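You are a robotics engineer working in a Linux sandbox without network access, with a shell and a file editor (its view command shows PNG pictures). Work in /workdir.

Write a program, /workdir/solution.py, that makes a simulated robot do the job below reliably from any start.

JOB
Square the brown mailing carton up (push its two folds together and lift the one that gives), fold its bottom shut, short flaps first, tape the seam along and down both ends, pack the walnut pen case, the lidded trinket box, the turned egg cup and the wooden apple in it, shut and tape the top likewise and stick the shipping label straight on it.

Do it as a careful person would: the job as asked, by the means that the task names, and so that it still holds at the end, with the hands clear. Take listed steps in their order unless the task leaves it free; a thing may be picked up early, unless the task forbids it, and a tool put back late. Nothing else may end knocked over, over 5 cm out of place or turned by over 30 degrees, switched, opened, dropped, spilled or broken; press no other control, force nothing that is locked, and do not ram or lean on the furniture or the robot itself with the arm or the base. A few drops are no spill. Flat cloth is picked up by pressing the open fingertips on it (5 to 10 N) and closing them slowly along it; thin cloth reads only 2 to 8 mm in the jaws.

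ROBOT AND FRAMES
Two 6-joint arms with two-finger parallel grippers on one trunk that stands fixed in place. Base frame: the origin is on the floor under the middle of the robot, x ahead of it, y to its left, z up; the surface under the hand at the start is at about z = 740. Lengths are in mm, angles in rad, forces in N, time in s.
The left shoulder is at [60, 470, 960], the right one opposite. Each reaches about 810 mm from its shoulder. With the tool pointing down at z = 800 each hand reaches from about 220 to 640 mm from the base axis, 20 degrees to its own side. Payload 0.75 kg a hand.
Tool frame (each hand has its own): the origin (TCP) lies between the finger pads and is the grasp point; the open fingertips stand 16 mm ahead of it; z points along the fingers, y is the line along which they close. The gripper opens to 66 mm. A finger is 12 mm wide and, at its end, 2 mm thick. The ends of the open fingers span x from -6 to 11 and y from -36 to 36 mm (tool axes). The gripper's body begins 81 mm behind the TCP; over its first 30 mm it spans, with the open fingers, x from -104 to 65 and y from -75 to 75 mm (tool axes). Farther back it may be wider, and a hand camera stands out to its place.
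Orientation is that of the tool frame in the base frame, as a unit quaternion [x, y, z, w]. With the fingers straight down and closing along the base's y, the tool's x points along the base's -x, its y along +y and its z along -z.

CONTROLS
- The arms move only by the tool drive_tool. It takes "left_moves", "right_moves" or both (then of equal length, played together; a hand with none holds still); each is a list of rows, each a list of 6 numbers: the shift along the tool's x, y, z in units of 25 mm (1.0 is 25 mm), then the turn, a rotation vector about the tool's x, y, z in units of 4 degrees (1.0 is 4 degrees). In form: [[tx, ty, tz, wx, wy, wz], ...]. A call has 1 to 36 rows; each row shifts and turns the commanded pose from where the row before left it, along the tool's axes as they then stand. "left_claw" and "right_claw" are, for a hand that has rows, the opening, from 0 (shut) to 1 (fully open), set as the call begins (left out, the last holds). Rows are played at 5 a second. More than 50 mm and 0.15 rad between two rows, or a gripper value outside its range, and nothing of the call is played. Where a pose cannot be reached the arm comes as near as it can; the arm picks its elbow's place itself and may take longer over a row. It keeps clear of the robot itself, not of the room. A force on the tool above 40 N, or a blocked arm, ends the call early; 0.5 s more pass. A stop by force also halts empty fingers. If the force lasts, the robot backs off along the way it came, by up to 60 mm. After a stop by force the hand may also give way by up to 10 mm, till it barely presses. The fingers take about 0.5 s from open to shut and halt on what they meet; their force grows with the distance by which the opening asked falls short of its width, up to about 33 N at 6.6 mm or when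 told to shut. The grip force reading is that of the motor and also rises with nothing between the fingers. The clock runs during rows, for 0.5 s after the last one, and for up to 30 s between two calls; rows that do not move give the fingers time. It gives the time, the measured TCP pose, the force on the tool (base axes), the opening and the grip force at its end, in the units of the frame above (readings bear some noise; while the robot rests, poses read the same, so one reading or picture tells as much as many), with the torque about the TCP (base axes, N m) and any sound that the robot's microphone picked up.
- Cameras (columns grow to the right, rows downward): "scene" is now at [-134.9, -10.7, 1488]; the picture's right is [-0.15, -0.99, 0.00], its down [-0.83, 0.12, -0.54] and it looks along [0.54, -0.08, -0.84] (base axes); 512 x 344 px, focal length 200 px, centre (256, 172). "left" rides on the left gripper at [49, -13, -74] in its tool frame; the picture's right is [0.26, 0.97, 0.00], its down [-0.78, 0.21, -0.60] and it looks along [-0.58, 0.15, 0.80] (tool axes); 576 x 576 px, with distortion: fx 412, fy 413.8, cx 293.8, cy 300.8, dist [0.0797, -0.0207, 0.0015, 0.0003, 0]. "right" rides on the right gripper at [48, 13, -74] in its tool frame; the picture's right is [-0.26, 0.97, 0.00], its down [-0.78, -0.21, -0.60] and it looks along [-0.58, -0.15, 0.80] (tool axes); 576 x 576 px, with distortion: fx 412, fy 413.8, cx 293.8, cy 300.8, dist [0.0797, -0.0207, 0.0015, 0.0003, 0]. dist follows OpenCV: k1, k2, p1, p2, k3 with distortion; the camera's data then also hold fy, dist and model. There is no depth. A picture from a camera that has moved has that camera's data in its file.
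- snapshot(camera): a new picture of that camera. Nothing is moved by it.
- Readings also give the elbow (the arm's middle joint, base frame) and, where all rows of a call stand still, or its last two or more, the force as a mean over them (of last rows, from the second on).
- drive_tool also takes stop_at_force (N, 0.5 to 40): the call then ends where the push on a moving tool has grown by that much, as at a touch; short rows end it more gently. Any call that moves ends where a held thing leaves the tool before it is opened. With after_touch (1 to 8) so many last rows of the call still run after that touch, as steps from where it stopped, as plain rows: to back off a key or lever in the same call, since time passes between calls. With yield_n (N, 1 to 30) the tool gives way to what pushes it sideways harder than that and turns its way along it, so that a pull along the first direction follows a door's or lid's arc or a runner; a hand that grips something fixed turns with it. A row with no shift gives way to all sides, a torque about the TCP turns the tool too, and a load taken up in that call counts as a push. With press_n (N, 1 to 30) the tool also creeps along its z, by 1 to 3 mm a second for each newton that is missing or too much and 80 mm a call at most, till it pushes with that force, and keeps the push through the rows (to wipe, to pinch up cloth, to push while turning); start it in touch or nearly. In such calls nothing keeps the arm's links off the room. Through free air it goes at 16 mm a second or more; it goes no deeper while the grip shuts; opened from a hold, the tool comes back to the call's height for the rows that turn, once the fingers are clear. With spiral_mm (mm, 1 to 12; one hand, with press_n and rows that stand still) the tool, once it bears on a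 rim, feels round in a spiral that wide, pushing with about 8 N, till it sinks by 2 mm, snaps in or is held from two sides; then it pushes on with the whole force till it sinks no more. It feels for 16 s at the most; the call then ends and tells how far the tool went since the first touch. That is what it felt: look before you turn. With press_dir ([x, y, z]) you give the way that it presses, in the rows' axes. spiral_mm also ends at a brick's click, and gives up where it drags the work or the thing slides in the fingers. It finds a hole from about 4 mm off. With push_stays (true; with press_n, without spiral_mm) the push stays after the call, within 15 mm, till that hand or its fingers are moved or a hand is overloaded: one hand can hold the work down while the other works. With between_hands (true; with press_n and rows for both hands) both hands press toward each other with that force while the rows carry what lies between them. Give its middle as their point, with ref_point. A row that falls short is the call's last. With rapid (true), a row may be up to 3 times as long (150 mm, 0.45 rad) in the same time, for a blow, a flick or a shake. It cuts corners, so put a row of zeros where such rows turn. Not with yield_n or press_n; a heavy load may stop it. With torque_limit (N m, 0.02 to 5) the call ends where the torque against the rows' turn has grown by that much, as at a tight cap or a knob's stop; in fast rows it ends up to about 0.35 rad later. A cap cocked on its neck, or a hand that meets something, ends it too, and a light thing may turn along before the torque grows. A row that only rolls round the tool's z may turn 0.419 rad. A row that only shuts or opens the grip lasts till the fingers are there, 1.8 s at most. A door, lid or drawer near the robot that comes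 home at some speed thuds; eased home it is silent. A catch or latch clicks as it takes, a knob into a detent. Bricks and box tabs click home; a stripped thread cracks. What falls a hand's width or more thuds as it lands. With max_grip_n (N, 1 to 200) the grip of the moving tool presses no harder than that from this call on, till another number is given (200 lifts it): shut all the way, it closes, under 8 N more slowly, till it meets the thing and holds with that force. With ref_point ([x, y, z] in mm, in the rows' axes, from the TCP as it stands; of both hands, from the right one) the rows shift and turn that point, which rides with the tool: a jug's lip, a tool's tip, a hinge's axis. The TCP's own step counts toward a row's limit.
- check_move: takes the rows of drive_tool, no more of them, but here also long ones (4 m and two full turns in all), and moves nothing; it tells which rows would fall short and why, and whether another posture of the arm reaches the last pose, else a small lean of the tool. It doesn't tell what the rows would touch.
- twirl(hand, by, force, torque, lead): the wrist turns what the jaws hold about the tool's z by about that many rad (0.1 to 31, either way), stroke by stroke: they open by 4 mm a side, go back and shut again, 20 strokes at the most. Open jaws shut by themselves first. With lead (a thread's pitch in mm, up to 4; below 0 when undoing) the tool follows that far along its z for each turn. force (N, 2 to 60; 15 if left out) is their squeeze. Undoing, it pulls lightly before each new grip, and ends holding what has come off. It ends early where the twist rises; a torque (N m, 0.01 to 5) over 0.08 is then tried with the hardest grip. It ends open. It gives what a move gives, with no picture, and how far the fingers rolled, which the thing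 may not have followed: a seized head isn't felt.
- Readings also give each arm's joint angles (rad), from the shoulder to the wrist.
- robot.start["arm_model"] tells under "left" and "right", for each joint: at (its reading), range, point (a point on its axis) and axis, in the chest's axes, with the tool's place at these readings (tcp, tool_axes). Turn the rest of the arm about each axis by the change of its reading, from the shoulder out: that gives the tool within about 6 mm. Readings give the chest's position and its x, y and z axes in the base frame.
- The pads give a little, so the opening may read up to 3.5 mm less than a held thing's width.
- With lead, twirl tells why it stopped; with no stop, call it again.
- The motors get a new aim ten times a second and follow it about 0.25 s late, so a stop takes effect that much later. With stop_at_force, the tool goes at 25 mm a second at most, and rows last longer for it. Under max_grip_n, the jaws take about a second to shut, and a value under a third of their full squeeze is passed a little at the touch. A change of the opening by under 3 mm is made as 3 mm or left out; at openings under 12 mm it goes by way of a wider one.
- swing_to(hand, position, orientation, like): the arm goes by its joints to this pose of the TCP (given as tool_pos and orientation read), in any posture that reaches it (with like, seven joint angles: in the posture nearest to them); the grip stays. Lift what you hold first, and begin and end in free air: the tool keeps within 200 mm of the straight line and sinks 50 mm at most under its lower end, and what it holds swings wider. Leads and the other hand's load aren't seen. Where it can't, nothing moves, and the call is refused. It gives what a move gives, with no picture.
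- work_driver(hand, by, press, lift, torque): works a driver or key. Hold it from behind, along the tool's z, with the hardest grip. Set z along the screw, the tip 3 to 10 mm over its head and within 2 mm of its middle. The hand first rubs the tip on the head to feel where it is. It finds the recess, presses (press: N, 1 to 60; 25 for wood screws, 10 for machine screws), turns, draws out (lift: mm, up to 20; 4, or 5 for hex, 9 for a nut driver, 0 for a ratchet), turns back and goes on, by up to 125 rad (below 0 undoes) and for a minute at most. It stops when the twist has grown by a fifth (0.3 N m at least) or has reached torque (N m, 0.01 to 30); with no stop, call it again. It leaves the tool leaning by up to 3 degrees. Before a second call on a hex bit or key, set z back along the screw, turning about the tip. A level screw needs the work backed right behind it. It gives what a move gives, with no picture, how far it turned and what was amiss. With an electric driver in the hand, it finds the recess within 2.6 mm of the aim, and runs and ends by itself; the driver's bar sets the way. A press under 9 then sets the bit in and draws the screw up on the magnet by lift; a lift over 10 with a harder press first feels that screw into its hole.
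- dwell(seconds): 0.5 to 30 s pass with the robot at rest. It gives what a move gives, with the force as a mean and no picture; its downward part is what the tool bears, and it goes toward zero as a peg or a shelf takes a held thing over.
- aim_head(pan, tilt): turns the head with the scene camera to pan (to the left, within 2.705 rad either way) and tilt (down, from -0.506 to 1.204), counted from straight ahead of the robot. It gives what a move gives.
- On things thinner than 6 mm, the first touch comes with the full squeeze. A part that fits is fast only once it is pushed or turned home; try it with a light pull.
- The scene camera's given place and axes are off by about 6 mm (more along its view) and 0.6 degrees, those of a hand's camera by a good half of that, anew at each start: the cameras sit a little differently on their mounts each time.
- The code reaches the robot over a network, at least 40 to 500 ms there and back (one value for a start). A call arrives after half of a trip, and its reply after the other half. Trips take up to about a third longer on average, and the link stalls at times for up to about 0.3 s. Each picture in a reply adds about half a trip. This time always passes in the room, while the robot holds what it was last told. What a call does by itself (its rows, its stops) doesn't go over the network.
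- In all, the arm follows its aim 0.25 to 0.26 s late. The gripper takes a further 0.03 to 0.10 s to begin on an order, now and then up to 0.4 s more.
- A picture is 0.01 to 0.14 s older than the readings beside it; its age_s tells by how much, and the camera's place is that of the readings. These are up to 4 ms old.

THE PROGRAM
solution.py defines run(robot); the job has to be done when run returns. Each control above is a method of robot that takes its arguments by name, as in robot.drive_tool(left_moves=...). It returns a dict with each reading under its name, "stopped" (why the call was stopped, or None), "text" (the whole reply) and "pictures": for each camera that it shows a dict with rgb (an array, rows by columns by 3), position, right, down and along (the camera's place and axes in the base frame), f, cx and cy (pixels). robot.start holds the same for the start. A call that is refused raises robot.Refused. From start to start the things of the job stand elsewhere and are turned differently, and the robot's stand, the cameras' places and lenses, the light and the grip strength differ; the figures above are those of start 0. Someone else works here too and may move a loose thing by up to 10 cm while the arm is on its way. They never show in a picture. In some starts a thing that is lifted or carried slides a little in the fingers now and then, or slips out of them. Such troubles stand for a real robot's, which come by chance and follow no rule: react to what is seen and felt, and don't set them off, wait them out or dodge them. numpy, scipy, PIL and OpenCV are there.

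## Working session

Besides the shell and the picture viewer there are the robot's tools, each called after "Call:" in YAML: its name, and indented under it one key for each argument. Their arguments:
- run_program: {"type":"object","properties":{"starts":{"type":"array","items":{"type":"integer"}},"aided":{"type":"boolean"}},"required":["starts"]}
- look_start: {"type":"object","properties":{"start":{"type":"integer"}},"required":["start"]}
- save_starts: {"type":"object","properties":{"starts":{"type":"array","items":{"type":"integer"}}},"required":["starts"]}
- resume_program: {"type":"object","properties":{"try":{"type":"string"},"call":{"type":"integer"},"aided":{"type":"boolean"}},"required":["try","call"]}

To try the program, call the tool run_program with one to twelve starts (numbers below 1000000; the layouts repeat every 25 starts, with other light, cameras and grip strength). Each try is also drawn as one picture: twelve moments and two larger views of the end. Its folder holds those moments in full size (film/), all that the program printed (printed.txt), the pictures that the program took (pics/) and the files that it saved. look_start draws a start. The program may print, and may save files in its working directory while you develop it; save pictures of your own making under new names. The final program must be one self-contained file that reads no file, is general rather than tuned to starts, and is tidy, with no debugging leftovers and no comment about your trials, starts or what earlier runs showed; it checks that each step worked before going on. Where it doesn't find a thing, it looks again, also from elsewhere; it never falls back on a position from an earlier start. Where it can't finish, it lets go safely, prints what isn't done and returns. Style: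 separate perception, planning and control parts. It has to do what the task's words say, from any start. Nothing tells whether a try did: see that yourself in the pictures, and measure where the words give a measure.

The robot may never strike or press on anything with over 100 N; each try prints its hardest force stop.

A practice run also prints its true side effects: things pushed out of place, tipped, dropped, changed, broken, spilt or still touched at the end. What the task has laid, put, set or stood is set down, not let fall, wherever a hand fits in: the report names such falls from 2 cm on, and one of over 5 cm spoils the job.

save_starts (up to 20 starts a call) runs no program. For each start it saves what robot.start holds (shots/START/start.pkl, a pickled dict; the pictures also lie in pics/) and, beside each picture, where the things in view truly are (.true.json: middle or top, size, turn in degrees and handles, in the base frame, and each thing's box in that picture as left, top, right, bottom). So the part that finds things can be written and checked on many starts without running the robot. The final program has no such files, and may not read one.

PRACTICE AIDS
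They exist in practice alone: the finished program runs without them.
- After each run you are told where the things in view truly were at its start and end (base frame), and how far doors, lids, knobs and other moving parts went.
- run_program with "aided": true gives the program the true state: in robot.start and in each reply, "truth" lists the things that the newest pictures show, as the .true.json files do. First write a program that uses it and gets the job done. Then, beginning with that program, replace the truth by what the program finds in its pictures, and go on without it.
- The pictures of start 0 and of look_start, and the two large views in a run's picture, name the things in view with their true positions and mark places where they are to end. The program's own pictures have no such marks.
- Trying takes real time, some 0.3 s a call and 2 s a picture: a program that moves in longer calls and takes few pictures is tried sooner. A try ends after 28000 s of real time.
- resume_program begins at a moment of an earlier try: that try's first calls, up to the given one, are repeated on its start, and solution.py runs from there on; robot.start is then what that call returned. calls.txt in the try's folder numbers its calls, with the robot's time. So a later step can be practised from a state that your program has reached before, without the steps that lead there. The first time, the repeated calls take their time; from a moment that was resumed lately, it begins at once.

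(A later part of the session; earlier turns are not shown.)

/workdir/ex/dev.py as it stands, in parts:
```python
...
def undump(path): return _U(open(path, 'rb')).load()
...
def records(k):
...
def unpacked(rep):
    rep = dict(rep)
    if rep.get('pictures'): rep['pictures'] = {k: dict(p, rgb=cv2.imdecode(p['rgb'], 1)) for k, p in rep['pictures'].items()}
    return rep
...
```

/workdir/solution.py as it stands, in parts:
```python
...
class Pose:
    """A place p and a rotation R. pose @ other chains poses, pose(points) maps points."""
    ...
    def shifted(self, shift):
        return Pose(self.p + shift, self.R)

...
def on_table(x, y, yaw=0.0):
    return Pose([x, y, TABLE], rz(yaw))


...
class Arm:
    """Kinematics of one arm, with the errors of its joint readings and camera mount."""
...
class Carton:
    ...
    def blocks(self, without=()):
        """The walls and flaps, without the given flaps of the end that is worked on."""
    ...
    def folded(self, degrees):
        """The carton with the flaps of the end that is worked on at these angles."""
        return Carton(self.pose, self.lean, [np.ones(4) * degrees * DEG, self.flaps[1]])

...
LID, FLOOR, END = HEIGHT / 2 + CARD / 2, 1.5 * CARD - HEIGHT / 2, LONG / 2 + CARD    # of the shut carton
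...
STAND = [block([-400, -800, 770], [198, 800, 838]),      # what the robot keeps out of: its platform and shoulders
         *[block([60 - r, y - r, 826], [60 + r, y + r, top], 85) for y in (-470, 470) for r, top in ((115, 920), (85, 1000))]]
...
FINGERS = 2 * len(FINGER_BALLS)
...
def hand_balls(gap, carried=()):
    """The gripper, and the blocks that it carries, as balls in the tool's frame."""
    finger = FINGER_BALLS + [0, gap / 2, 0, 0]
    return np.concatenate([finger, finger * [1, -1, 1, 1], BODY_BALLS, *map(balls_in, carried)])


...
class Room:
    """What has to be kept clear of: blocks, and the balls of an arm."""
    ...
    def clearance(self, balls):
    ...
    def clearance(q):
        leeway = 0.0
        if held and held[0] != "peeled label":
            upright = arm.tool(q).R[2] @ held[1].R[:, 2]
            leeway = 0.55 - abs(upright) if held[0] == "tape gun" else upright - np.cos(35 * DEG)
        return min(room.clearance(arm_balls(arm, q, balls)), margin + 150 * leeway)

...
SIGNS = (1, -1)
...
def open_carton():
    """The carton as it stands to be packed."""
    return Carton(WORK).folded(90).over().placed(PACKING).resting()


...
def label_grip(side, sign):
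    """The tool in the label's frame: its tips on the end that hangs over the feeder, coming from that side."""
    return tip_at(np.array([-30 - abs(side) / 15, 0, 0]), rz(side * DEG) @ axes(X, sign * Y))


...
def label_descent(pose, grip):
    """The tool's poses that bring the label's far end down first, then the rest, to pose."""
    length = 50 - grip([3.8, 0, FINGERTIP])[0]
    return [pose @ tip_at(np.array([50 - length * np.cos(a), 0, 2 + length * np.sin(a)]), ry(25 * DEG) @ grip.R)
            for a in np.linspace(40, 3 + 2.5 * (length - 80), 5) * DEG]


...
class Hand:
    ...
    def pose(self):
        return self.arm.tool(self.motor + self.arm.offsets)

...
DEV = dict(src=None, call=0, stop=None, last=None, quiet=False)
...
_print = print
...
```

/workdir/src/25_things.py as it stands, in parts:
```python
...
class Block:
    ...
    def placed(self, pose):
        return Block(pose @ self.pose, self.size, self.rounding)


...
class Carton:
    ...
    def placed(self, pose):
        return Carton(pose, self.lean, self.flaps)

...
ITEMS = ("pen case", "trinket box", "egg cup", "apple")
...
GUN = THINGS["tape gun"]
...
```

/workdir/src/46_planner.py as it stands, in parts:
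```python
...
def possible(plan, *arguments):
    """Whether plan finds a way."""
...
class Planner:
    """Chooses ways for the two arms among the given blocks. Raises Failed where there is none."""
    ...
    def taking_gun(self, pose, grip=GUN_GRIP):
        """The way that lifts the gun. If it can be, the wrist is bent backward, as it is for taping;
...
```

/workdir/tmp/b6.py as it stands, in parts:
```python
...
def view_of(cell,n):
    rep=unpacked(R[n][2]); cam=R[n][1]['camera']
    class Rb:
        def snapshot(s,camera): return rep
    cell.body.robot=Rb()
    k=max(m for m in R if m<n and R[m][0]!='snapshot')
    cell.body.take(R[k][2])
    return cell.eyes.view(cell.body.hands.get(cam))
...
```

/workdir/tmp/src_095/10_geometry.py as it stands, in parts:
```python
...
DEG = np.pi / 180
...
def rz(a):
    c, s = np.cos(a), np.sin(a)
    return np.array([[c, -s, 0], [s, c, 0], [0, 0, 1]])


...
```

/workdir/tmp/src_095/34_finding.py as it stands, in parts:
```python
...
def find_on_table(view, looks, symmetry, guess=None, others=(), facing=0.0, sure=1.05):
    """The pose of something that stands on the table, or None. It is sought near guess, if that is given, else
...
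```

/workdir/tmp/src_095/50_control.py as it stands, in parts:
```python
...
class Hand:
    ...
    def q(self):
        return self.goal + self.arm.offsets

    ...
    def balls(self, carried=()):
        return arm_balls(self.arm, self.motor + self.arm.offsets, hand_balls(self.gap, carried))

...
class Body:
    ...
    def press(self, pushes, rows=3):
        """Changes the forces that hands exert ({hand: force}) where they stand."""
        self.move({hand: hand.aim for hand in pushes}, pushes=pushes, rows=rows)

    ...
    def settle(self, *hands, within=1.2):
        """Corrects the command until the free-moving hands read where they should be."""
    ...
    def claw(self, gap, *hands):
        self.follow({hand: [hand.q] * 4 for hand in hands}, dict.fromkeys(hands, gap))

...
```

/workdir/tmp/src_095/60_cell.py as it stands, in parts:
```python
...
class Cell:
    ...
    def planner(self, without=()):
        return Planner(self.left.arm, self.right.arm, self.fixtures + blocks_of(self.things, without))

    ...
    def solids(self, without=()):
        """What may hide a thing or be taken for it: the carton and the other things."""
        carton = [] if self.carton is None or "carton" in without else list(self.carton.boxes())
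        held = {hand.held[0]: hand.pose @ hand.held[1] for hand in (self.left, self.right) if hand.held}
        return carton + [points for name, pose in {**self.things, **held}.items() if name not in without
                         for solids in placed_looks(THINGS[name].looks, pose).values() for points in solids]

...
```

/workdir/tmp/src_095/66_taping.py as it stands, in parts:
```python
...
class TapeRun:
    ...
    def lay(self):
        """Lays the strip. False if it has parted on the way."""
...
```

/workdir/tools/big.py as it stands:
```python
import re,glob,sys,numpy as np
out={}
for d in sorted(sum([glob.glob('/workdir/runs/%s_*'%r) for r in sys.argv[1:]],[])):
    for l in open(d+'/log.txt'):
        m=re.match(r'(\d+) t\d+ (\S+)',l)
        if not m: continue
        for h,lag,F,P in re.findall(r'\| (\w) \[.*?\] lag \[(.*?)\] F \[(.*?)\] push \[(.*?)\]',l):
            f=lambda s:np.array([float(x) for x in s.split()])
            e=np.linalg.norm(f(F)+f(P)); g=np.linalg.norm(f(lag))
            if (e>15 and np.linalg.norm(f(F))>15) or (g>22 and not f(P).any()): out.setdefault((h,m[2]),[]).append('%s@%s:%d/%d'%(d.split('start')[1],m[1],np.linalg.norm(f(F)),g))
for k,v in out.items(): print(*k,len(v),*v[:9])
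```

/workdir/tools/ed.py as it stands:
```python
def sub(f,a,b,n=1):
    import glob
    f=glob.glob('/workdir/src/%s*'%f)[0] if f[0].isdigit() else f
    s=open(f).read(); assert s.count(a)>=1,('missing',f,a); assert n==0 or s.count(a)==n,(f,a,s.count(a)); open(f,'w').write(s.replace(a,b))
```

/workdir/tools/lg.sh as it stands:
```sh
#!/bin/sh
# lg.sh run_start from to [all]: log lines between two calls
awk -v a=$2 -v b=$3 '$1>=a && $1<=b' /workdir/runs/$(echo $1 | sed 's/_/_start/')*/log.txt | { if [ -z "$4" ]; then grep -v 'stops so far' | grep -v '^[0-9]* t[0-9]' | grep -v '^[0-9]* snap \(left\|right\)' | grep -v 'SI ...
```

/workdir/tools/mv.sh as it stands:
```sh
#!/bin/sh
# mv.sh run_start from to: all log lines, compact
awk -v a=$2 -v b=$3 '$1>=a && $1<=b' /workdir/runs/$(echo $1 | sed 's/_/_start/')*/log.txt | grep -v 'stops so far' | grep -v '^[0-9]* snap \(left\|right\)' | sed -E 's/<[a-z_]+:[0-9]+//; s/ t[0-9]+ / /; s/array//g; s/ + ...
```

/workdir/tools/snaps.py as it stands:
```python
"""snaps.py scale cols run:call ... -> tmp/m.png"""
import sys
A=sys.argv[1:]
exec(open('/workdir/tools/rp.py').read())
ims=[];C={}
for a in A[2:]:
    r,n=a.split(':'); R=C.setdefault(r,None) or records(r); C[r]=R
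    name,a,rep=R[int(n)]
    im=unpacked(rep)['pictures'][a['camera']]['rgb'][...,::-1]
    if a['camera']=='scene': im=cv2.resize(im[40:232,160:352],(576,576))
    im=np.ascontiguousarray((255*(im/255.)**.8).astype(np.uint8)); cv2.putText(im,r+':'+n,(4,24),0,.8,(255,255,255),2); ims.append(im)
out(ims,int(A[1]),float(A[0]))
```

```bash
cd /workdir && tools/mv.sh 098_199 425 462 | cut -c1-150;  W=170 tools/lg.sh 098_199 449 520 | grep -v "snap" | head -30
```

```text
425 settle:2110| r [397 -550 769] lag [-0 -0 -0] F [0 -1 -2] gap 49
426 settle:2110| r [397 -552 767] lag [-0 1 1] F [-3 1 2] gap 49
427 settle:2110| r [396 -550 767] lag [0 -0 1] F [3 -2 -3] gap 49
428 claw:2122| r [396 -550 769] lag [0 -0 -0] F [1 -1 0] gap 22
429 take_gun:2455| r [398 -568 878] lag [-0 0 2] F [0 0 -7] gap 22
429 WAY tape the seam room 16 cost 0 right
430 begin:2200| r [509 -241 1024] lag [0 -0 7] F [4 0 -7] gap 22
431 settle:2110| r [511 -242 1031] lag [-0 0 1] F [0 0 -7] gap 22
432 snap scene bbf=90 btf=2 bw=90 fbf=90 ftf=4 lbf=90 ltf=-0 lw=90
432 TRACK __init__:2947 [358 -70 861] yaw -48 lean 90 [90 90 90 90] err [5 0 0] spread 0 yaw -0 0s
433 snap scene bbf=90 btf=2 bw=90 fbf=90 ftf=4 lbf=90 ltf=-0 lw=90
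434 HELD (([-0, 0 , 2]), ([0 , -7, 0])) 0s
434 WAY tape the seam room 18 cost 5 right
435 up_far_wall:3003| l [305 -16 930] lag [1 1 1] F [-2 2 13] push [-0 -0 -16] gap 34
436 roll:2992| r [443 -170 864] lag [1 1 5] F [-3 1 -3] push [-0 -0 -0] gap 22
437 roll:2992| r [443 -166 869] lag [-1 1 -1] F [-2 0 -2] push [0 0 0] gap 22
438 roll:2992| r [441 -163 865] lag [-1 -1 0] F [1 -1 -2] push [0 0 0] gap 22
439 TEXT heard: rip
439 roll:2992| r [434 -159 863] lag [3 -1 2] F [6 -2 -8] push [-2 2 0] gap 22
440 roll:2992| r [435 -157 866] lag [0 -0 -0] F [8 -4 -8] push [-3 4 1] gap 22
441 roll:2992| r [433 -158 868] lag [1 0 1] F [7 -5 -8] push [-3 4 0] gap 22
442 TEXT heard: rip
442 roll:2992| r [433 -158 876] lag [1 0 3] F [7 -5 -9] push [-3 5 1] gap 22
443 roll:2992| r [433 -157 889] lag [1 -0 1] F [7 -4 -8] push [-3 5 2] gap 22
444 TEXT heard: rip
444 roll:2992| r [431 -154 905] lag [3 -3 -5] F [8 -2 -7] push [-2 5 2] gap 22
445 roll:2992| r [430 -153 912] lag [4 -4 0] F [2 -4 -8] push [-2 5 1] gap 22
446 roll:2992| r [430 -151 917] lag [4 -6 -4] F [3 0 -6] push [0 2 1] gap 22
447 ease:2999| r [434 -156 935] lag [0 -1 4] F [2 0 -7] push [1 1 0] gap 22
448 roll:2992| r [427 -147 938] lag [0 -1 1] F [5 1 -5] push [1 0 2] gap 22
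449 STOP stopped in row 4 (right hand): the held thing left the tool; the commanded pose is now the measured one
449 roll:2992| r [420 -132 947] lag [0 0 0] F [0 0 0] gap 0
449 PRINT Trouble with the step 'tape the bottom': a move was stopped (stopped in row 4 (right hand): the held thing left the tool; the commanded pose
449 at attempt:3300 > <lambda>:3206 > tape:3271 > lay:3085 > over_far_edge:3023 > roll:2992 > move:2061 > follow:2025
449 PRINT failed at call 449
450 release:2499| r [447 -177 1135] lag [1 -0 -3] F [0 1 -2] gap 0
451 claw:2122| r [447 -177 1135] lag [1 -0 -4] F [1 0 -1] gap 0
452 claw:2122| r [447 -177 1134] lag [1 -0 -2] F [0 1 -2] gap 0
453 release:2510| r [402 -218 1164] lag [0 0 -4] F [3 1 0] gap 0
454 park:2219| r [419 -237 1163] lag [1 -0 -5] F [-1 -2 -1] gap 0
456 park:2219| r [314 -471 1182] lag [-1 1 1] F [-2 2 -3] gap 0
457 claw:2122| r [314 -472 1182] lag [-1 1 0] F [-3 0 -1] gap 65
459 release:2499| l [306 -17 932] lag [0 2 -1] F [0 0 -2] gap 33
460 claw:2122| l [306 -18 933] lag [0 3 -1] F [1 -2 0] gap 42
461 release:2510| l [296 -4 1030] lag [0 0 -15] F [1 -1 -2] gap 42
462 park:2219| l [329 331 1194] lag [2 -5 -6] F [4 0 1] gap 42
449 STOP stopped in row 4 (right hand): the held thing left the tool; the commanded pose is now the measured one
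449 PRINT Trouble with the step 'tape the bottom': a move was stopped (stopped in row 4 (right hand): the held thing left the tool; the commanded pose is now the measured
449 at attempt:3300 > <lambda>:3206 > tape:3271 > lay:3085 > over_far_edge:3023 > roll:2992 > move:2061 > follow:2025
449 PRINT failed at call 449
465 SIGHT tape gun None False [ 477.7 -167.5] 94 0.4s
465 WAY lay the tape gun flat there is no room or reach to lay the tape gun flat
465 PRINT Trouble with the step 'lay the tape gun flat': there is no room or reach to lay the tape gun flat.
465 at attempt:3300 > <lambda>:3287 > topple_gun:2481 > toppling:1653 > way:1462
469 TRACK hold_shut:2910<tape:3269 [354.5 -71.5 861.8] yaw -49.0 lean 91.0 [84. 88. 82. 88.] err [ 1.9 -0.5 0.8] spread 0.0 yaw -0.5 3.1s
472 TRACK pin_flap:2876<hold_shut:2911 [354.5 -71.6 861.8] yaw -49.1 lean 91.0 [84. 88. 82. 88.] err [ 1.9 -0.5 0.8] spread 0.0 yaw -0.5 0.3s
472 WAY fold the long flap room 60 cost 0 right
487 TRACK hold_shut:2913<tape:3269 [351. -71.3 861.8] yaw -48.8 lean 91.0 [90. 88. 31. 88.] err [-2.4 -0.9 0.5] spread 1.1 yaw -0.2 1.3s
487 WAY hold the flaps down room 60 cost 0 left
509 TRACK hold_shut:2931<tape:3269 [354.4 -71.2 861.8] yaw -48.3 lean 90.0 [90. 90. 90. 90.] err [ 1.3 -0.2 0.8] spread 0.3 yaw 0.3 0.2s
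509 WAY take the tape gun room 4 cost 11 right
514 SIGHT tape gun right False [ 554.7 -252.3] -49 0.2s
518 WAY take the tape gun room 5 cost 11 right
520 SIGHT tape gun right False [ 556.1 -256.4] -50 0.2s
```

```bash
cd /workdir && python3 tools/snaps.py 0.8 3 98_197:1098 98_197:1109 98_197:1111 98_197:1126 98_199:465 98_199:514; tools/mv.sh 098_196 1 2000 | grep -A9 "SIGHT label [lr]" | tail -10;  grep -h -B2 -A2 "claw.*take_label" runs/09[1268]*/log.txt | grep "claw" | sed 's/.*| //' | cut -c1-90 | awk '{printf "%s ; ", $0; if (NR%2==0) print ""}' | sed -E 's/\[[0-9][^]]*\] lag//g; s/push \[0. 0. 0.\]//g' | head -24
```

```text
932 SIGHT label left True [640 101] -15 err [-1 1] -0 age 0 0s
933 begin:2200| l [535 126 851] lag [1 -1 4] F [0 0 1] gap 29
934 settle:2110| l [537 124 855] lag [-0 1 0] F [1 0 -2] gap 29
935 arrive:2116| l [596 109 819] lag [-0 -0 3] F [-2 2 2] gap 29
936 settle:2110| l [597 108 823] lag [-1 0 -1] F [2 -2 -2] gap 29
937 settle:2110| l [596 109 821] lag [0 -0 0] F [5 -2 -3] gap 29
938 claw:2122| l [596 109 829] lag [-0 0 -6] F [4 -2 -2] gap 0
939 take_label:3128| l [587 111 839] lag [0 -0 2] F [3 -3 -3] gap 0
940 take_label:3129| l [552 120 943] lag [1 -0 2] F [3 -2 -2] gap 0
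941 begin:2200| l [386 -41 926] lag [2 0 3] F [0 0 1] gap 0
l  [-1.9  0.2 -6.9] F [ 1 -1 -1]  gap 0.1 ; l  [-1.8  0.5 -6.2] F [ 1  0 -2]  gap 0.0 ; 
l  [-2.1  1.5 -7.1] F [-4  3  6]  gap 0.3 ; l  [-1.4  2.4 -5.1] F [-6  5  7]  gap 0.0 ; 
l  [-0.9 -0.3 -5.4] F [-4  3  8]  gap 0.0 ; l  [-0.9  0.3 -7.4] F [ 0  0 -1]  gap 0.3 ; 
l  [-2.4  0.8 -9.6] F [ 2 -2  0]  gap 0.2 ; l  [-2.7  0.2 -5.4] F [-3  1  3]  gap 0.3 ; 
l  [-2.9  1.4 -5.4] F [-6  5  4]  gap 0.1 ; l  [-0.8  2.6 -8.4] F [ 0  1 -4]  gap 0.0 ; 
l  [-2.2  1.  -6.4] F [-1  0  0]  gap 0.1 ; l  [-1.6 -0.7 -6.5] F [ 4 -4 -2]  gap 0.0 ; 
l  [-1.7 -1.1 -4.1] F [0 0 6]  gap 0.3 ; l  [-1.7 -0.5 -4.2] F [ 6 -4 -3]  gap 0.1 ; 
l  [-2.5  0.6 -8.9] F [ 2 -2 -1]  gap 0.3 ; l  [-1.3  1.  -5.6] F [ 0  0 -2]  gap 0.1 ; 
l  [-1.2  1.1 -6.2] F [ 0  0 -1]  gap 0.2 ; l  [-1.9  1.1 -5.8] F [-2  1  1]  gap 0.0 ; 
l  [-2.2  1.5 -7.9] F [-7  7  8]  gap 0.4 ; l  [-1.2 -0.5 -6.2] F [ 2 -1 -2]  gap 0.0 ; 
l  [-2.2  0.2 -8.8] F [ 2 -2 -1]  gap 0.4 ; l  [-2.2  0.5 -7.8] F [0 1 1]  gap 0.0 ; 
l  [-2.   1.9 -7.9] F [ 1 -2 -2]  gap 0.3 ; l  [-2.1 -0.3 -3.7] F [-7  6  4]  gap 0.0 ; 
l  [-2.8  0.5 -7.1] F [ 0  0 -1]  gap 0.3 ; l  [-1.6 -0.5 -4.7] F [ 2 -4 -1]  gap 0.0 ; 
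l  [-1.2  1.7 -5.7] F [-7  7  7]  gap 0.0 ; l  [-0.9  0.1 -7.5] F [ 2 -1 -1]  gap 0.2 ; 
l  [-1.4  1.5 -5.9] F [-5  5  6]  gap 0.3 ; l  [-2.2  1.5 -9. ] F [ 1  1 -3]  gap 0.3 ; 
l  [-1.   1.2 -6.4] F [ 1 -1 -1]  gap 0.4 ; l  [-2.8 -0.3 -8. ] F [ 1 -1 -1]  gap 0.3 ; 
l  [-2.1  0.  -7.8] F [ 0 -1 -1]  gap 0.4 ; l  [-2.4  1.6 -5.4] F [-4  4  5]  gap 0.4 ; 
l  [-0.9  0.9 -8.1] F [ 3 -2 -3]  gap 0.2 ; l  [-2.3  2.6 -7.7] F [-2  1  0]  gap 0.0 ; 
l  [-0.3  0.1 -6.6] F [ 4 -2 -2]  gap 0.0 ; l  [-2.2  1.9 -5.6] F [-5  5 10]  gap 0.0 ; 
l  [ -2.    0.8 -10. ] F [ 2 -1 -1]  gap 0.2 ; 
```

View /workdir/tmp/m.png

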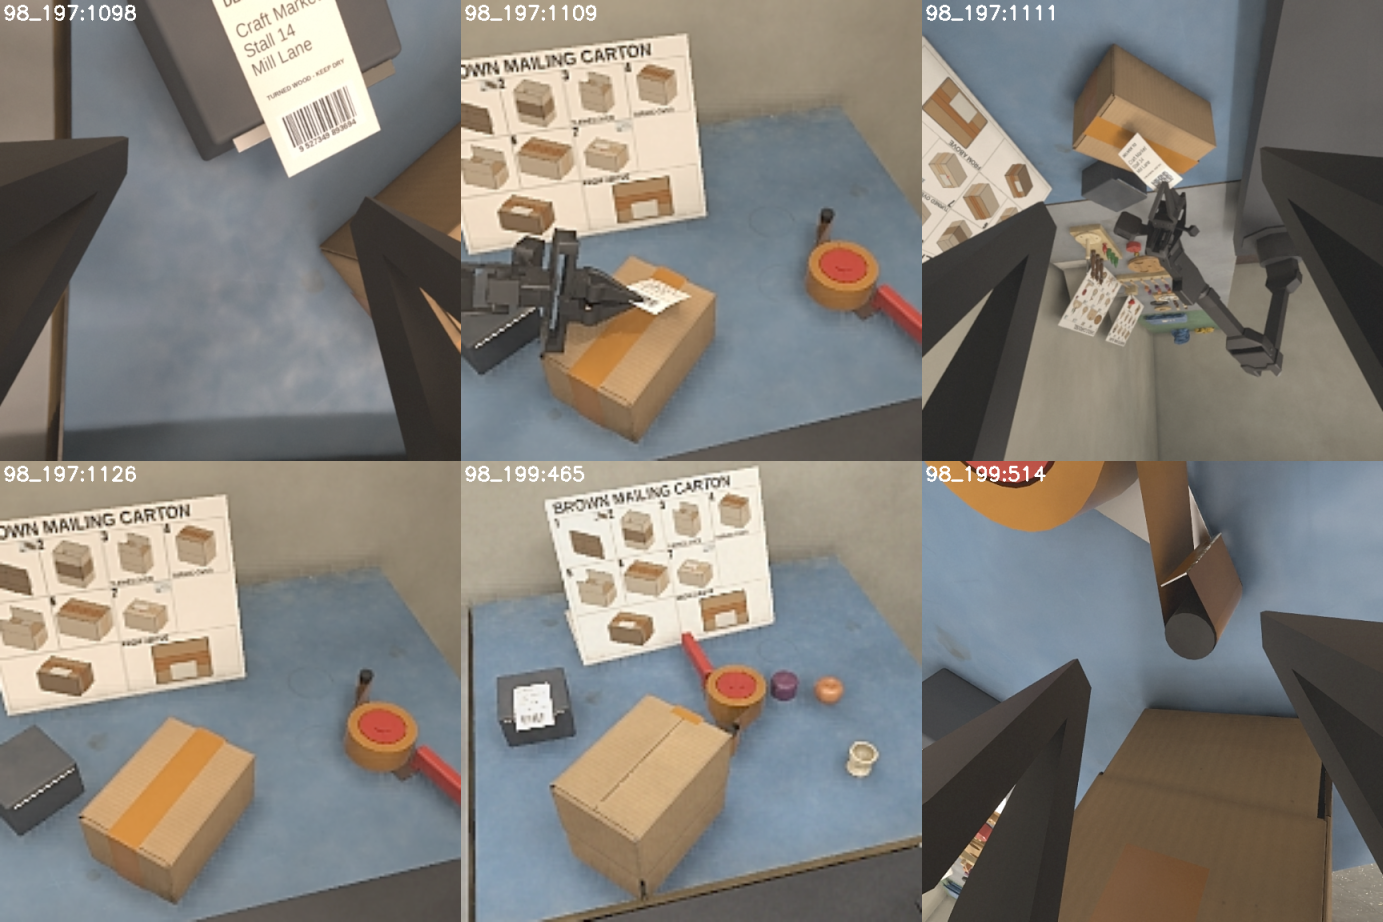

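```bash
cd /workdir && cat tmp/b6.py | head -20; cat > tmp/c3.py <<'E'
exec(open('solution.py').read()); DEV['quiet']=True; TAP=None; log=lambda *a:None
carton=open_carton().folded(90); room=Room(carton.blocks())
for side in range(-75,76,15):
    o=[]
    for sign in SIGNS:
      for flap in SIGNS:
        goal=carton.pose@Pose([0,33*flap,LID]); d=label_descent(goal,label_grip(side,sign)); d+=[d[-1].shifted(goal.R@[-25,0,2])]
        b=hand_balls(8)
        o.append('%d/%d'%tuple(min(room.clearance(np.c_[p(bb[:,:3]),bb[:,3]]) for p in d) for bb in (b[FINGERS:],np.r_[b[3:9],b[12:18]])))
    _print(side,o)
E
python3 tmp/c3.py; sed -n 1,125p src/34_finding.py
```

```text
exec(open('solution.py').read()); DEV['quiet']=True; TAP=None; log=lambda *a:None
import re
def view_of(cell,n):
    rep=unpacked(R[n][2]); cam=R[n][1]['camera']
    class Rb:
        def snapshot(s,camera): return rep
    cell.body.robot=Rb()
    k=max(m for m in R if m<n and R[m][0]!='snapshot')
    cell.body.take(R[k][2])
    return cell.eyes.view(cell.body.hands.get(cam))
for d in sorted(glob.glob('runs/097_*')):
    s=d.split('start')[1]; R=records('97_'+s); L=open(d+'/log.txt').read().split('\n'); out=[]
    for ck in glob.glob(d+'/ck_04*')+glob.glob(d+'/ck_4*')+glob.glob(d+'/ck_14*'):
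        n0,job=int(ck[-8:-4]),undump(ck)[1]; cell=job.cell; c0=cell.carton; c0.flaps[0,1::2]=98*DEG
        ns=[int(l.split()[0])-1 for l in L if 'TRACK' in l and 'wedge' in l and n0<int(l.split()[0])<n0+55][:3]
        for n in ns:
            v=view_of(cell,n); c=fit_carton([v],c0,cell.solids(['carton']))
            a=dict(re.findall(r'(\w+)=(-?\d+)',next(l for l in L if l.startswith('%d snap'%n)))); k='t' if c0.pose.p[2]<820 else 'b'
            out.append('%s %s/%s off %s drag %s'%(k,a.get('l%sf'%k),a.get('r%sf'%k),c and round(c.pose.inverse()(cell.right.pose.p)[0],1),c and round(c0.pose.inverse()(c.pose.p)[0])))
    _print(s,' | '.join(out))
-75 ['39/0', '-19/-6', '43/0', '-17/-9']
-60 ['27/0', '-19/-3', '31/0', '-18/-6']
-45 ['22/0', '-5/-1', '21/0', '-16/-3']
-30 ['19/0', '11/0', '20/0', '4/-1']
-15 ['22/0', '19/0', '19/0', '19/0']
0 ['25/-2', '25/-2', '25/-2', '25/-2']
15 ['19/0', '19/0', '19/0', '22/0']
30 ['4/-1', '20/0', '11/0', '19/0']
45 ['-16/-3', '21/0', '-5/-1', '22/0']
60 ['-18/-6', '31/0', '-19/-3', '27/0']
75 ['-17/-9', '43/0', '-19/-6', '39/0']
# ======================================================================================
# Perception: finding things
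# ======================================================================================

WORK_AREA = np.array([[120.0, -850.0], [760.0, 520.0]])


def placed_looks(looks, pose):
    return {colour: [pose(points) for points in solids] for colour, solids in looks.items()}


def mean_under(image, mask):
    """The image's mean under the mask, for each place of that."""
    return cv2.matchTemplate(image, np.float32(mask / max(mask.sum(), 1)), cv2.TM_CCORR)


def search(view, looks, guess, yaws, area, avoid, least_seen=0.6):
    """Yields, best first, the poses at which looks match the picture, and how well (up to 1). They
    differ from guess by a shift within area and a turn about the vertical by one of yaws. What
    is hidden doesn't count against a pose, as long as the share least_seen is in view."""
    points = guess(np.concatenate(sum(looks.values(), [])))
    z, extent = points[:, 2].mean(), np.linalg.norm(points - guess.p, axis=1).max()
    cell = np.clip(extent / 30, 2.0, 5.0)
    half = int((1.5 * extent + 20) / cell)
    low, high = np.array(area[0]) - half * cell, np.array(area[1]) + half * cell
    blocked, seen = view.from_above(avoid, z, low, high, cell)
    seen = np.float32(seen & (blocked == 0))
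    layers = {colour: seen * view.from_above(np.clip(2 * view.likeness(colour), -1, 1), z, low, high, cell)[0]
              for colour in looks}
    rim, matches = np.ones((2 * int(9 / cell) + 1,) * 2, np.uint8), []
    for yaw in yaws:
        match = 0
        for colour, solids in placed_looks(looks, Pose(guess.p, rz(yaw) @ guess.R)).items():
            rays = [points - view.pose.p for points in solids]
            shadows = [view.pose.p + ray * (z - view.pose.p[2]) / np.minimum(ray[:, 2:], -1) for ray in rays]
            inside = filled((2 * half + 1,) * 2, [(s - guess.p)[:, 1::-1] / cell + half for s in shadows])
            around = cv2.dilate(inside, rim, iterations=2) - cv2.dilate(inside, np.ones((3, 3)))
            within, without = (mean_under(layers[colour], mask)
                               / np.maximum(mean_under(seen, mask), least_seen) ** 0.7 for mask in (inside, around))
            match += np.minimum((within - without) / 2, np.minimum(within, -without) + 0.25) / len(looks)
        matches.append(match)
    best, turns = np.max(matches, axis=0), np.argmax(matches, axis=0)
    while best.max() > -1:
        peak = np.unravel_index(best.argmax(), best.shape)
        yield Pose([*(area[0] + cell * np.array(peak)), guess.p[2]], rz(yaws[turns[peak]]) @ guess.R), best[peak]
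        cv2.circle(best, (int(peak[1]), int(peak[0])), int(extent / cell), -1.0, -1)


def fit_outlines(views, model, start, spread, slack, others=()):
    """Fits the numbers x, of which model(x) gives looks, to the views. slack (mm) is how far
    the first guess may be off; others are solids whose neighbourhood is left out. Returns x,
    its uncertainty, and the share of the expected outline that was found in place."""
    start, avoid = np.r_[start, 0.0], [view.covered(others) for view in views]
    images, x = [{colour: view.likeness(colour) for colour in model(start[:-1])} for view in views], start
    for reach in (slack, slack / 2, slack / 4, 0):
        looks, outlines = model(x[:-1]), []
        middle = np.concatenate(sum(looks.values(), [])).mean(axis=0)
        for view, image, mask in zip(views, images, avoid):
            pixels = reach * view.focal[0] / np.linalg.norm(middle - view.pose.p) + (4 if view.hand else 2)
            noise = max(pixels / 4, 1.5 if view.hand else 0.5)
            outlines += [(Outline(view, solids, mask).snap(image[colour], pixels), colour, noise)
                         for colour, solids in looks.items()]

        def misses(x):    # the last number is how much the head's blur shrinks an outline
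            looks = model(x[:-1])
            return np.concatenate([(o.misses(looks[colour]) - x[-1] * (o.view.hand is None)) / noise
                                   for o, colour, noise in outlines])

        x, error = robust_fit(misses, x, [*spread, 1.0], 1.0, start, rounds=3)
    expected = sum(outline.expected for outline, _, _ in outlines)
    return x[:-1], error[:-1], np.sum(np.abs(misses(x)) < 2) / max(expected, 8)


def near(pose, distance):
    return pose.p[:2] + [[-distance], [distance]]


def find_on_table(view, looks, symmetry, guess=None, others=(), facing=0.0, sure=1.05):
    """The pose of something that stands on the table, or None. It is sought near guess, if that is given, else
    all over the table, turned by at most a right angle from facing, where it has to match better than sure."""

    def fitted(pose):
        x, error, found = fit_outlines([view], lambda x: placed_looks(looks, on_table(*x)), [*pose.p[:2], pose.yaw],
                                       [15, 15, 0.15 if symmetry else 1e-6], 8, others)
        return (on_table(*x), found) if found > 0.3 and max(error[:2]) < 5 else (pose, 0.0)

    step, avoid, finds = 6 * DEG * bool(symmetry), view.covered(others), [(0.0, None)]
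    if guess is None:
        guess, area, steps, least_seen = on_table(450, -150, facing), WORK_AREA, np.arange(-15, 15), 0.8
    else:
        unmoved, found = fitted(guess)
        if found > 0.6:
            return unmoved
        area, steps, least_seen = near(guess, 130), np.arange(-8, 9), 0.4
    for rough, match in itertools.islice(search(view, looks, guess, np.unique(steps * step), area, avoid, least_seen), 6):
        if match > 0.2:
            pose, match = next(search(view, looks, rough, np.unique(np.arange(-2, 3) * step / 2), near(rough, 20),
                                      avoid, least_seen), (rough, 0))
            pose, found = fitted(pose)
            finds.append((match + found / 2, pose))
    merit, pose = max(finds, key=lambda find: find[0])
    return pose if merit > (sure if area is WORK_AREA else 0.8) else None


def find_on_card(view, thing, guess, others):
    """The pose of a thing that has fallen onto the flat carton or into the open one, or None."""
    looks = {f"{colour} on card": solids for colour, solids in placed_looks(thing.looks, Pose(3 * CARD * Z)).items()}
    pose = find_on_table(view, looks, thing.symmetry, guess and on_table(*guess.p[:2], guess.yaw), others)
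    return pose and pose.shifted(3 * CARD * Z)


def find_on_edge(view, others):
    """The pose of the tape gun if it stands on one of its edges, or None."""
    for sure, rest in itertools.product((0.9, 0.75, 0.6), GUN_ON_EDGE):
        looks = placed_looks({colour: solids[:1] for colour, solids in GUN.looks.items()}, rest)
        pose = find_on_table(view, looks, GUN.symmetry, others=others, sure=sure)
        if pose:
            return pose @ rest
    return None


def is_gone(view, looks):
    """Whether the view shows little of a thing's first colour where its looks should be."""
    colour, solids = next(iter(looks.items()))
    inside = cv2.erode(view.covered(solids), np.ones((9, 9))) > view.hidden
```

```bash
cd /workdir && grep -n "facing" src/*.py | cut -c1-170; sed -n 1,10p tmp/b6.py > tmp/c4.py; cat >> tmp/c4.py <<'E'
R=records('98_199'); job=undump(glob.glob('runs/098_start199/ck_05*')[0])[1]; cell=job.cell
cell.carton=cell.carton.placed(Pose([354.5,-71.5,861.8],rz(-49*DEG))).folded(90)
v=view_of(cell,465)
p=find_on_table(v,GUN.looks,GUN.symmetry,None,cell.solids(['tape gun']),facing=np.pi)
_print(p and (p.p,p.yaw/DEG), {n:q.p[:2].round() for n,q in cell.things.items()})
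_print([ (t.get('name'),t.get('middle'),t.get('turn')) for t in unpacked(R[465][2])['truth']][:8] if isinstance(unpacked(R[465][2])['truth'],list) else unpacked(R[465][2])['truth'])
for w in (['tape gun'],['tape gun',*ITEMS]):
  try:
    way=cell.planner(w).taking_gun(p); _print(way.room,way.cost,way.start)
  except Failed as e: _print(e)
E
python3 tmp/c4.py; grep -l "held thing left" runs/0[89]*/log.txt | while read f; do echo $f $(grep -A4 "STOP.*held thing left" $f | grep -o "step '[^']*'" | tr '\n' ' ') $(grep -c "is packed, taped" $f); done
```

```text
src/32_calibration.py:25:        flat = find_on_table(view, {"card": list(FLAT_BOXES)}, np.pi, facing=-SQUARE, sure=0.8)
src/32_calibration.py:28:            return find_on_table(view, {"card": list(FLAT_BOXES)}, np.pi, facing=-SQUARE, sure=0.8) or flat
src/34_finding.py:78:def find_on_table(view, looks, symmetry, guess=None, others=(), facing=0.0, sure=1.05):
src/34_finding.py:80:    all over the table, turned by at most a right angle from facing, where it has to match better than sure."""
src/34_finding.py:89:        guess, area, steps, least_seen = on_table(450, -150, facing), WORK_AREA, np.arange(-15, 15), 0.8
(array([ 620.6, -263. ,  740. ]), np.float64(-172.41237905377585)) {'tape gun': array([ 436., -522.]), 'label': array([596.,  82.]), 'apple': array([ 566., -456.]), 'trinket box': array([ 601., -379.]), 'pen case': array([ 396., -650.]), 'egg cup': array([ 344., -484.])}
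[('brown mailing carton', None, None), ('walnut pen case', None, None), ('brown mailing carton inside', None, None), ('lidded trinket box', None, None), ('turned egg cup', None, None), ('wooden apple', None, None), ('shipping label', None, None), ('brown mailing carton left bottom flap', None, None)]
there is no room or reach to take the tape gun
there is no room or reach to take the tape gun
runs/082_start91/log.txt step 'tape the bottom' 0
runs/082_start96/log.txt step 'tape the top' 0
runs/083_start102/log.txt step 'pack the trinket box' step 'tape the top' 0
runs/083_start110/log.txt step 'make room' step 'tape the bottom' 0
runs/084_start113/log.txt step 'make room' 0
runs/084_start117/log.txt step 'tape the bottom' 0
runs/084_start122/log.txt step 'pack the pen case' 0
runs/085_start146/log.txt step 'make room' 0
runs/090_start131/log.txt step 'tape the top' 0
runs/091_start150/log.txt step 'make room' 0
runs/091_start155/log.txt step 'pack the trinket box' 0
runs/091_start156/log.txt step 'make room' 0
runs/092_start168/log.txt step 'pack the trinket box' step 'tape the top' 0
runs/092_start171/log.txt step 'make room' 0
runs/096_start174/log.txt step 'pack the trinket box' 0
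runs/096_start175/log.txt step 'pack the apple' 0
runs/096_start178/log.txt step 'make room' step 'pack the trinket box' 0
runs/097_start187/log.txt step 'pack the trinket box' 0
runs/097_start193/log.txt step 'pack the pen case' 0
runs/098_start183/log.txt step 'make room' step 'let go' step 'tape the bottom' step 'pack the apple' 0
runs/098_start188/log.txt step 'tape the top' 0
runs/098_start189/log.txt step 'tape the bottom' 0
runs/098_start199/log.txt step 'tape the bottom' 0
```

```bash
cd /workdir && python3 - <<'E'
import sys; sys.path.insert(0,'tools')
from ed import sub
sub('46','''        plans = []
        for heading, flap in itertools.product((0, np.pi), SIGNS):
''','''        plans, lid = [], Room(carton.blocks())
        for heading, flap in itertools.product((0, np.pi), SIGNS):
''')
sub('46','''                plans.append((lay.merit + press.merit + flap, lay, press))
''','''                above = min(lid.clearance(np.concatenate([balls[FINGERS:] for balls in lay.balls])), 12)
                plans += [(lay.merit + press.merit + above + flap, lay, press)] * int(above > 3)
''')
sub('66','''    cell.label, hand.held = lay.detail, None
    body.settle(hand)
''','''    body.settle(hand)
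''')
sub('66','''    body.claw(lay.gap, hand)
''','''    body.claw(lay.gap, hand)
    cell.label, hand.held = lay.detail, None
''')
E
(timeout 100 python3 tmp/b4.py 098 | cut -c1-200 | head -40) & (timeout 100 python3 tools/big.py 098 | cut -c1-200 > tmp/big.txt); wait; head -50 tmp/big.txt
```

```text
('table left', 'begin:2200<approach:2323') {'182': 8}
('table left', 'arrive:2116<take_label:3124') {'182': 0}
('table left', 'settle:2110<arrive:2119') {'182': 1}
('table left', 'claw:2122<take_label:3125') {'182': 8}
('body', 'trace:2091<wedge_flaps:2821') {'189': 2, '197': 6, '198': 4}
('finger', 'trace:2091<wedge_flaps:2821') {'189': -10, '197': -8, '198': -8}
('body', 'wedge_flaps:2822<fold_flaps:2844') {'189': 2, '197': 5, '198': 4}
('finger', 'wedge_flaps:2822<fold_flaps:2844') {'189': -11, '197': -8, '198': -8}
('platform left', 'trace:2091<pin_flap:2878') {'197': 9}
r overfold:2718<square_up:3259 26 182@239:15/6 182@240:21/10 182@241:25/14 183@249:17/6 183@250:22/11 185@250:16/9 185@251:21/13 185@252:24/17 188@258:15/5
r trace:2091<spread_flaps:2786 2 182@564:29/10 182@565:30/10
r put_down:2425<move_item:2417 1 183@141:24/6
r open_out:2685<square_up:3258 1 189@239:15/5
r settle:2110<open_out:2688 3 192@241:20/4 192@242:25/4 192@243:19/2
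r lay_gun:2468<put_aside:2549 1 194@212:23/22
r lay_gun:2470<put_aside:2549 1 194@213:22/22
l stick_label:3149<attempt:3300 1 197@1117:25/36
r overfold:2712<square_up:3259 1 198@284:22/12
```

```bash
cd /workdir && cat > tmp/c5.py <<'E'
exec(open('solution.py').read()); DEV['quiet']=True; TAP=None; log=lambda *a:None
import sys
pl=Planner(Arm('left'),Arm('right'),STAND)
for x,y in eval(sys.argv[1]):
    _print(x,y,[yaw for yaw in range(-180,180,30) if possible(pl.taking_gun,on_table(x,y,yaw*DEG))])
E
time (python3 tmp/c5.py "[(620,-260),(560,-260),(500,-260)]" & python3 tmp/c5.py "[(560,-150),(450,-400),(350,-300)]"; wait); grep -n "def toppling" -A22 src/46_planner.py | cut -d- -f2-; for r in 082_91 082_96 083_102 083_110 084_117 090_131 092_168 098_183 098_188 098_189; do f=runs/${r%_*}_start${r#*_}/log.txt; echo "$r: $(grep -A400 "step 'tape the.*held thing left" $f | grep -m1 ' at ' | cut -c1-110) | $(grep -A400 "step 'tape the.*held thing left" $f | grep -m1 'SIGHT tape gun.* True' | cut -c1-70) | $(grep -c 'Trouble' $f)"; done
```

```text
560 -150 [-90, -60, -30, 0, 30, 60]
450 -400 [-180, -150, -120, -90, -60, -30, 0, 30, 60, 90, 120, 150]
350 -300 [-180, -150, -120, -90, -60, -30, 0, 30, 60, 90, 120, 150]
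620 -260 [-120, -90, -60, -30, 0, 30, 60]
560 -260 [-180, -150, -120, -90, -30, 0, 30, 60, 90, 120]
500 -260 [-180, -150, -120, -90, -30, 0, 30, 60, 90, 120, 150]
209:    def toppling(self, pose):
        """The way that takes the gun, which stands on edge at pose, by its handle and tips it toward its side."""
        foot, options = on_table(*pose.p[:2], pose.yaw), []
        axis = np.cross(Z, -pose.R[:, 2])
        for tilt, sign in itertools.product((10, 20, 30, 40, 50), SIGNS):
            pinch = tip_at(pose([-70, -16.5, 29]) - 5 * Z, foot.R @ ry(-tilt * DEG) @ axes(-Z, sign * X))
            poses = [pinch.turned(angle * DEG * axis, foot.p) for angle in range(0, 55, 9)]
            options.append((0.3 * tilt, [pinch.backed(110)] + poses + [poses[-1].backed(70)], None))
        return self.way("lay the tape gun flat", [self.right], options, 56)

    def taping(self, carton, grip=GUN_GRIP):
        """The gun's way over the carton. Its detail is the handle's rise on the far wall and on the near
        one, and the grip to reckon with: a twist of the gun may be left as it is, wholly or in part.
        The more squarely the handle points at a wall, the harder the fingers can press the roller on."""
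        out, options = END + ROLLER_RADIUS, []
        for far, near, share in itertools.product((160, 148, 138), (12, 18, 24, 29, 33, 37), (0, 0.3, 0.6)):
            R = grip.toward(GUN_GRIP, share).R
            reckoned = Pose(ROLLER - R @ grip.inverse()(ROLLER), R)
            stages = [(out + 15, 8, 110), (out, 2, far), (out, 25, far), (out, 50, 120), (90, 76, 92), (85, 64, 68), (-26, 64, 68),
                      (-90, 64, 58), (-out, 43, near_wall_rise(near, 43)), (-out, 2, near), (-out, 2, 62), (-out - 50, 14, 62)]
            if roller_pose(carton, *stages[1])(ROLL)[2] > TABLE + ROLL_RADIUS:
                cost = 1.2 * (near - 12) + 0.5 * (160 - far) + 2 * reckoned.apart(grip)[1] / DEG + share
                options.append((cost, [roller_pose(carton, *stage) @ reckoned for stage in stages], (far, near, reckoned)))
082_91: 349   at attempt:3165 > <lambda>:3076 > tape:3138 > take_gun:2374 > move:1992 > follow:1956 | 364 SIGHT tape gun None True [ 439.6 -627. ] 7 err [0.8 4.6] -7.6 age  | 1
082_96: 911   at attempt:3165 > <lambda>:3083 > tape:3141 > lay_gun:2381 > go:2125 > travel:1971 > follow:1956 | 921 SIGHT tape gun None True [ 618.  -434.2] -62 err [-1.1  0.9] 0.4 a | 2
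083_102: 1025   at attempt:3176 > <lambda>:3093 > tape:3149 > take_gun:2383 > move:1999 > follow:1963 | 1040 SIGHT tape gun None True [ 505.1 -476. ] -57 err [2.3 1.2] 0.1 ag | 4
083_110: 432   at attempt:3176 > <lambda>:3086 > tape:3149 > take_gun:2383 > move:1999 > follow:1963 | 447 SIGHT tape gun None True [ 462.5 -478.2] 3 err [3.9 2.6] 0.7 age 0 | 5
084_117: 406   at attempt:3180 > <lambda>:3090 > tape:3152 > hold_shut:2803 > trace:2029 > follow:1963 | 419 SIGHT tape gun None True [ 499.  -546.7] 11 err [1.9 4.5] 1.1 age  | 10
090_131: 137   at attempt:3255 > <lambda>:3168 > tape:3228 > lay_gun:2435 > go:2174 > travel:2020 > follow:2005 |  | 1
092_168: 981   at attempt:3258 > <lambda>:3171 > tape:3228 > take_gun:2429 > move:2041 > follow:2005 | 997 SIGHT tape gun None True [ 436.1 -413.1] -41 err [ 3.8 -0.5] 0.4 a | 3
098_183: 413   at attempt:3300 > <lambda>:3206 > tape:3270 > take_gun:2455 > move:2061 > follow:2025 | 429 SIGHT tape gun None True [ 431.6 -492.3] 9 err [3.3 0.9] 0.8 age 0 | 5
098_188: 886   at attempt:3300 > <lambda>:3213 > tape:3270 > take_gun:2455 > move:2061 > follow:2025 | 902 SIGHT tape gun None True [ 472.9 -458.7] 6 err [-2.3  3.2] -0.2 ag | 1
098_189: 506   at attempt:3300 > <lambda>:3206 > tape:3273 > lay_gun:2466 > move:2061 > follow:2025 | 517 SIGHT tape gun None True [ 573. -480.] -8 err [0.3 3. ] 1.1 age 6  | 9
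real	0m5.519s
user	0m10.423s
sys	0m0.052s
```

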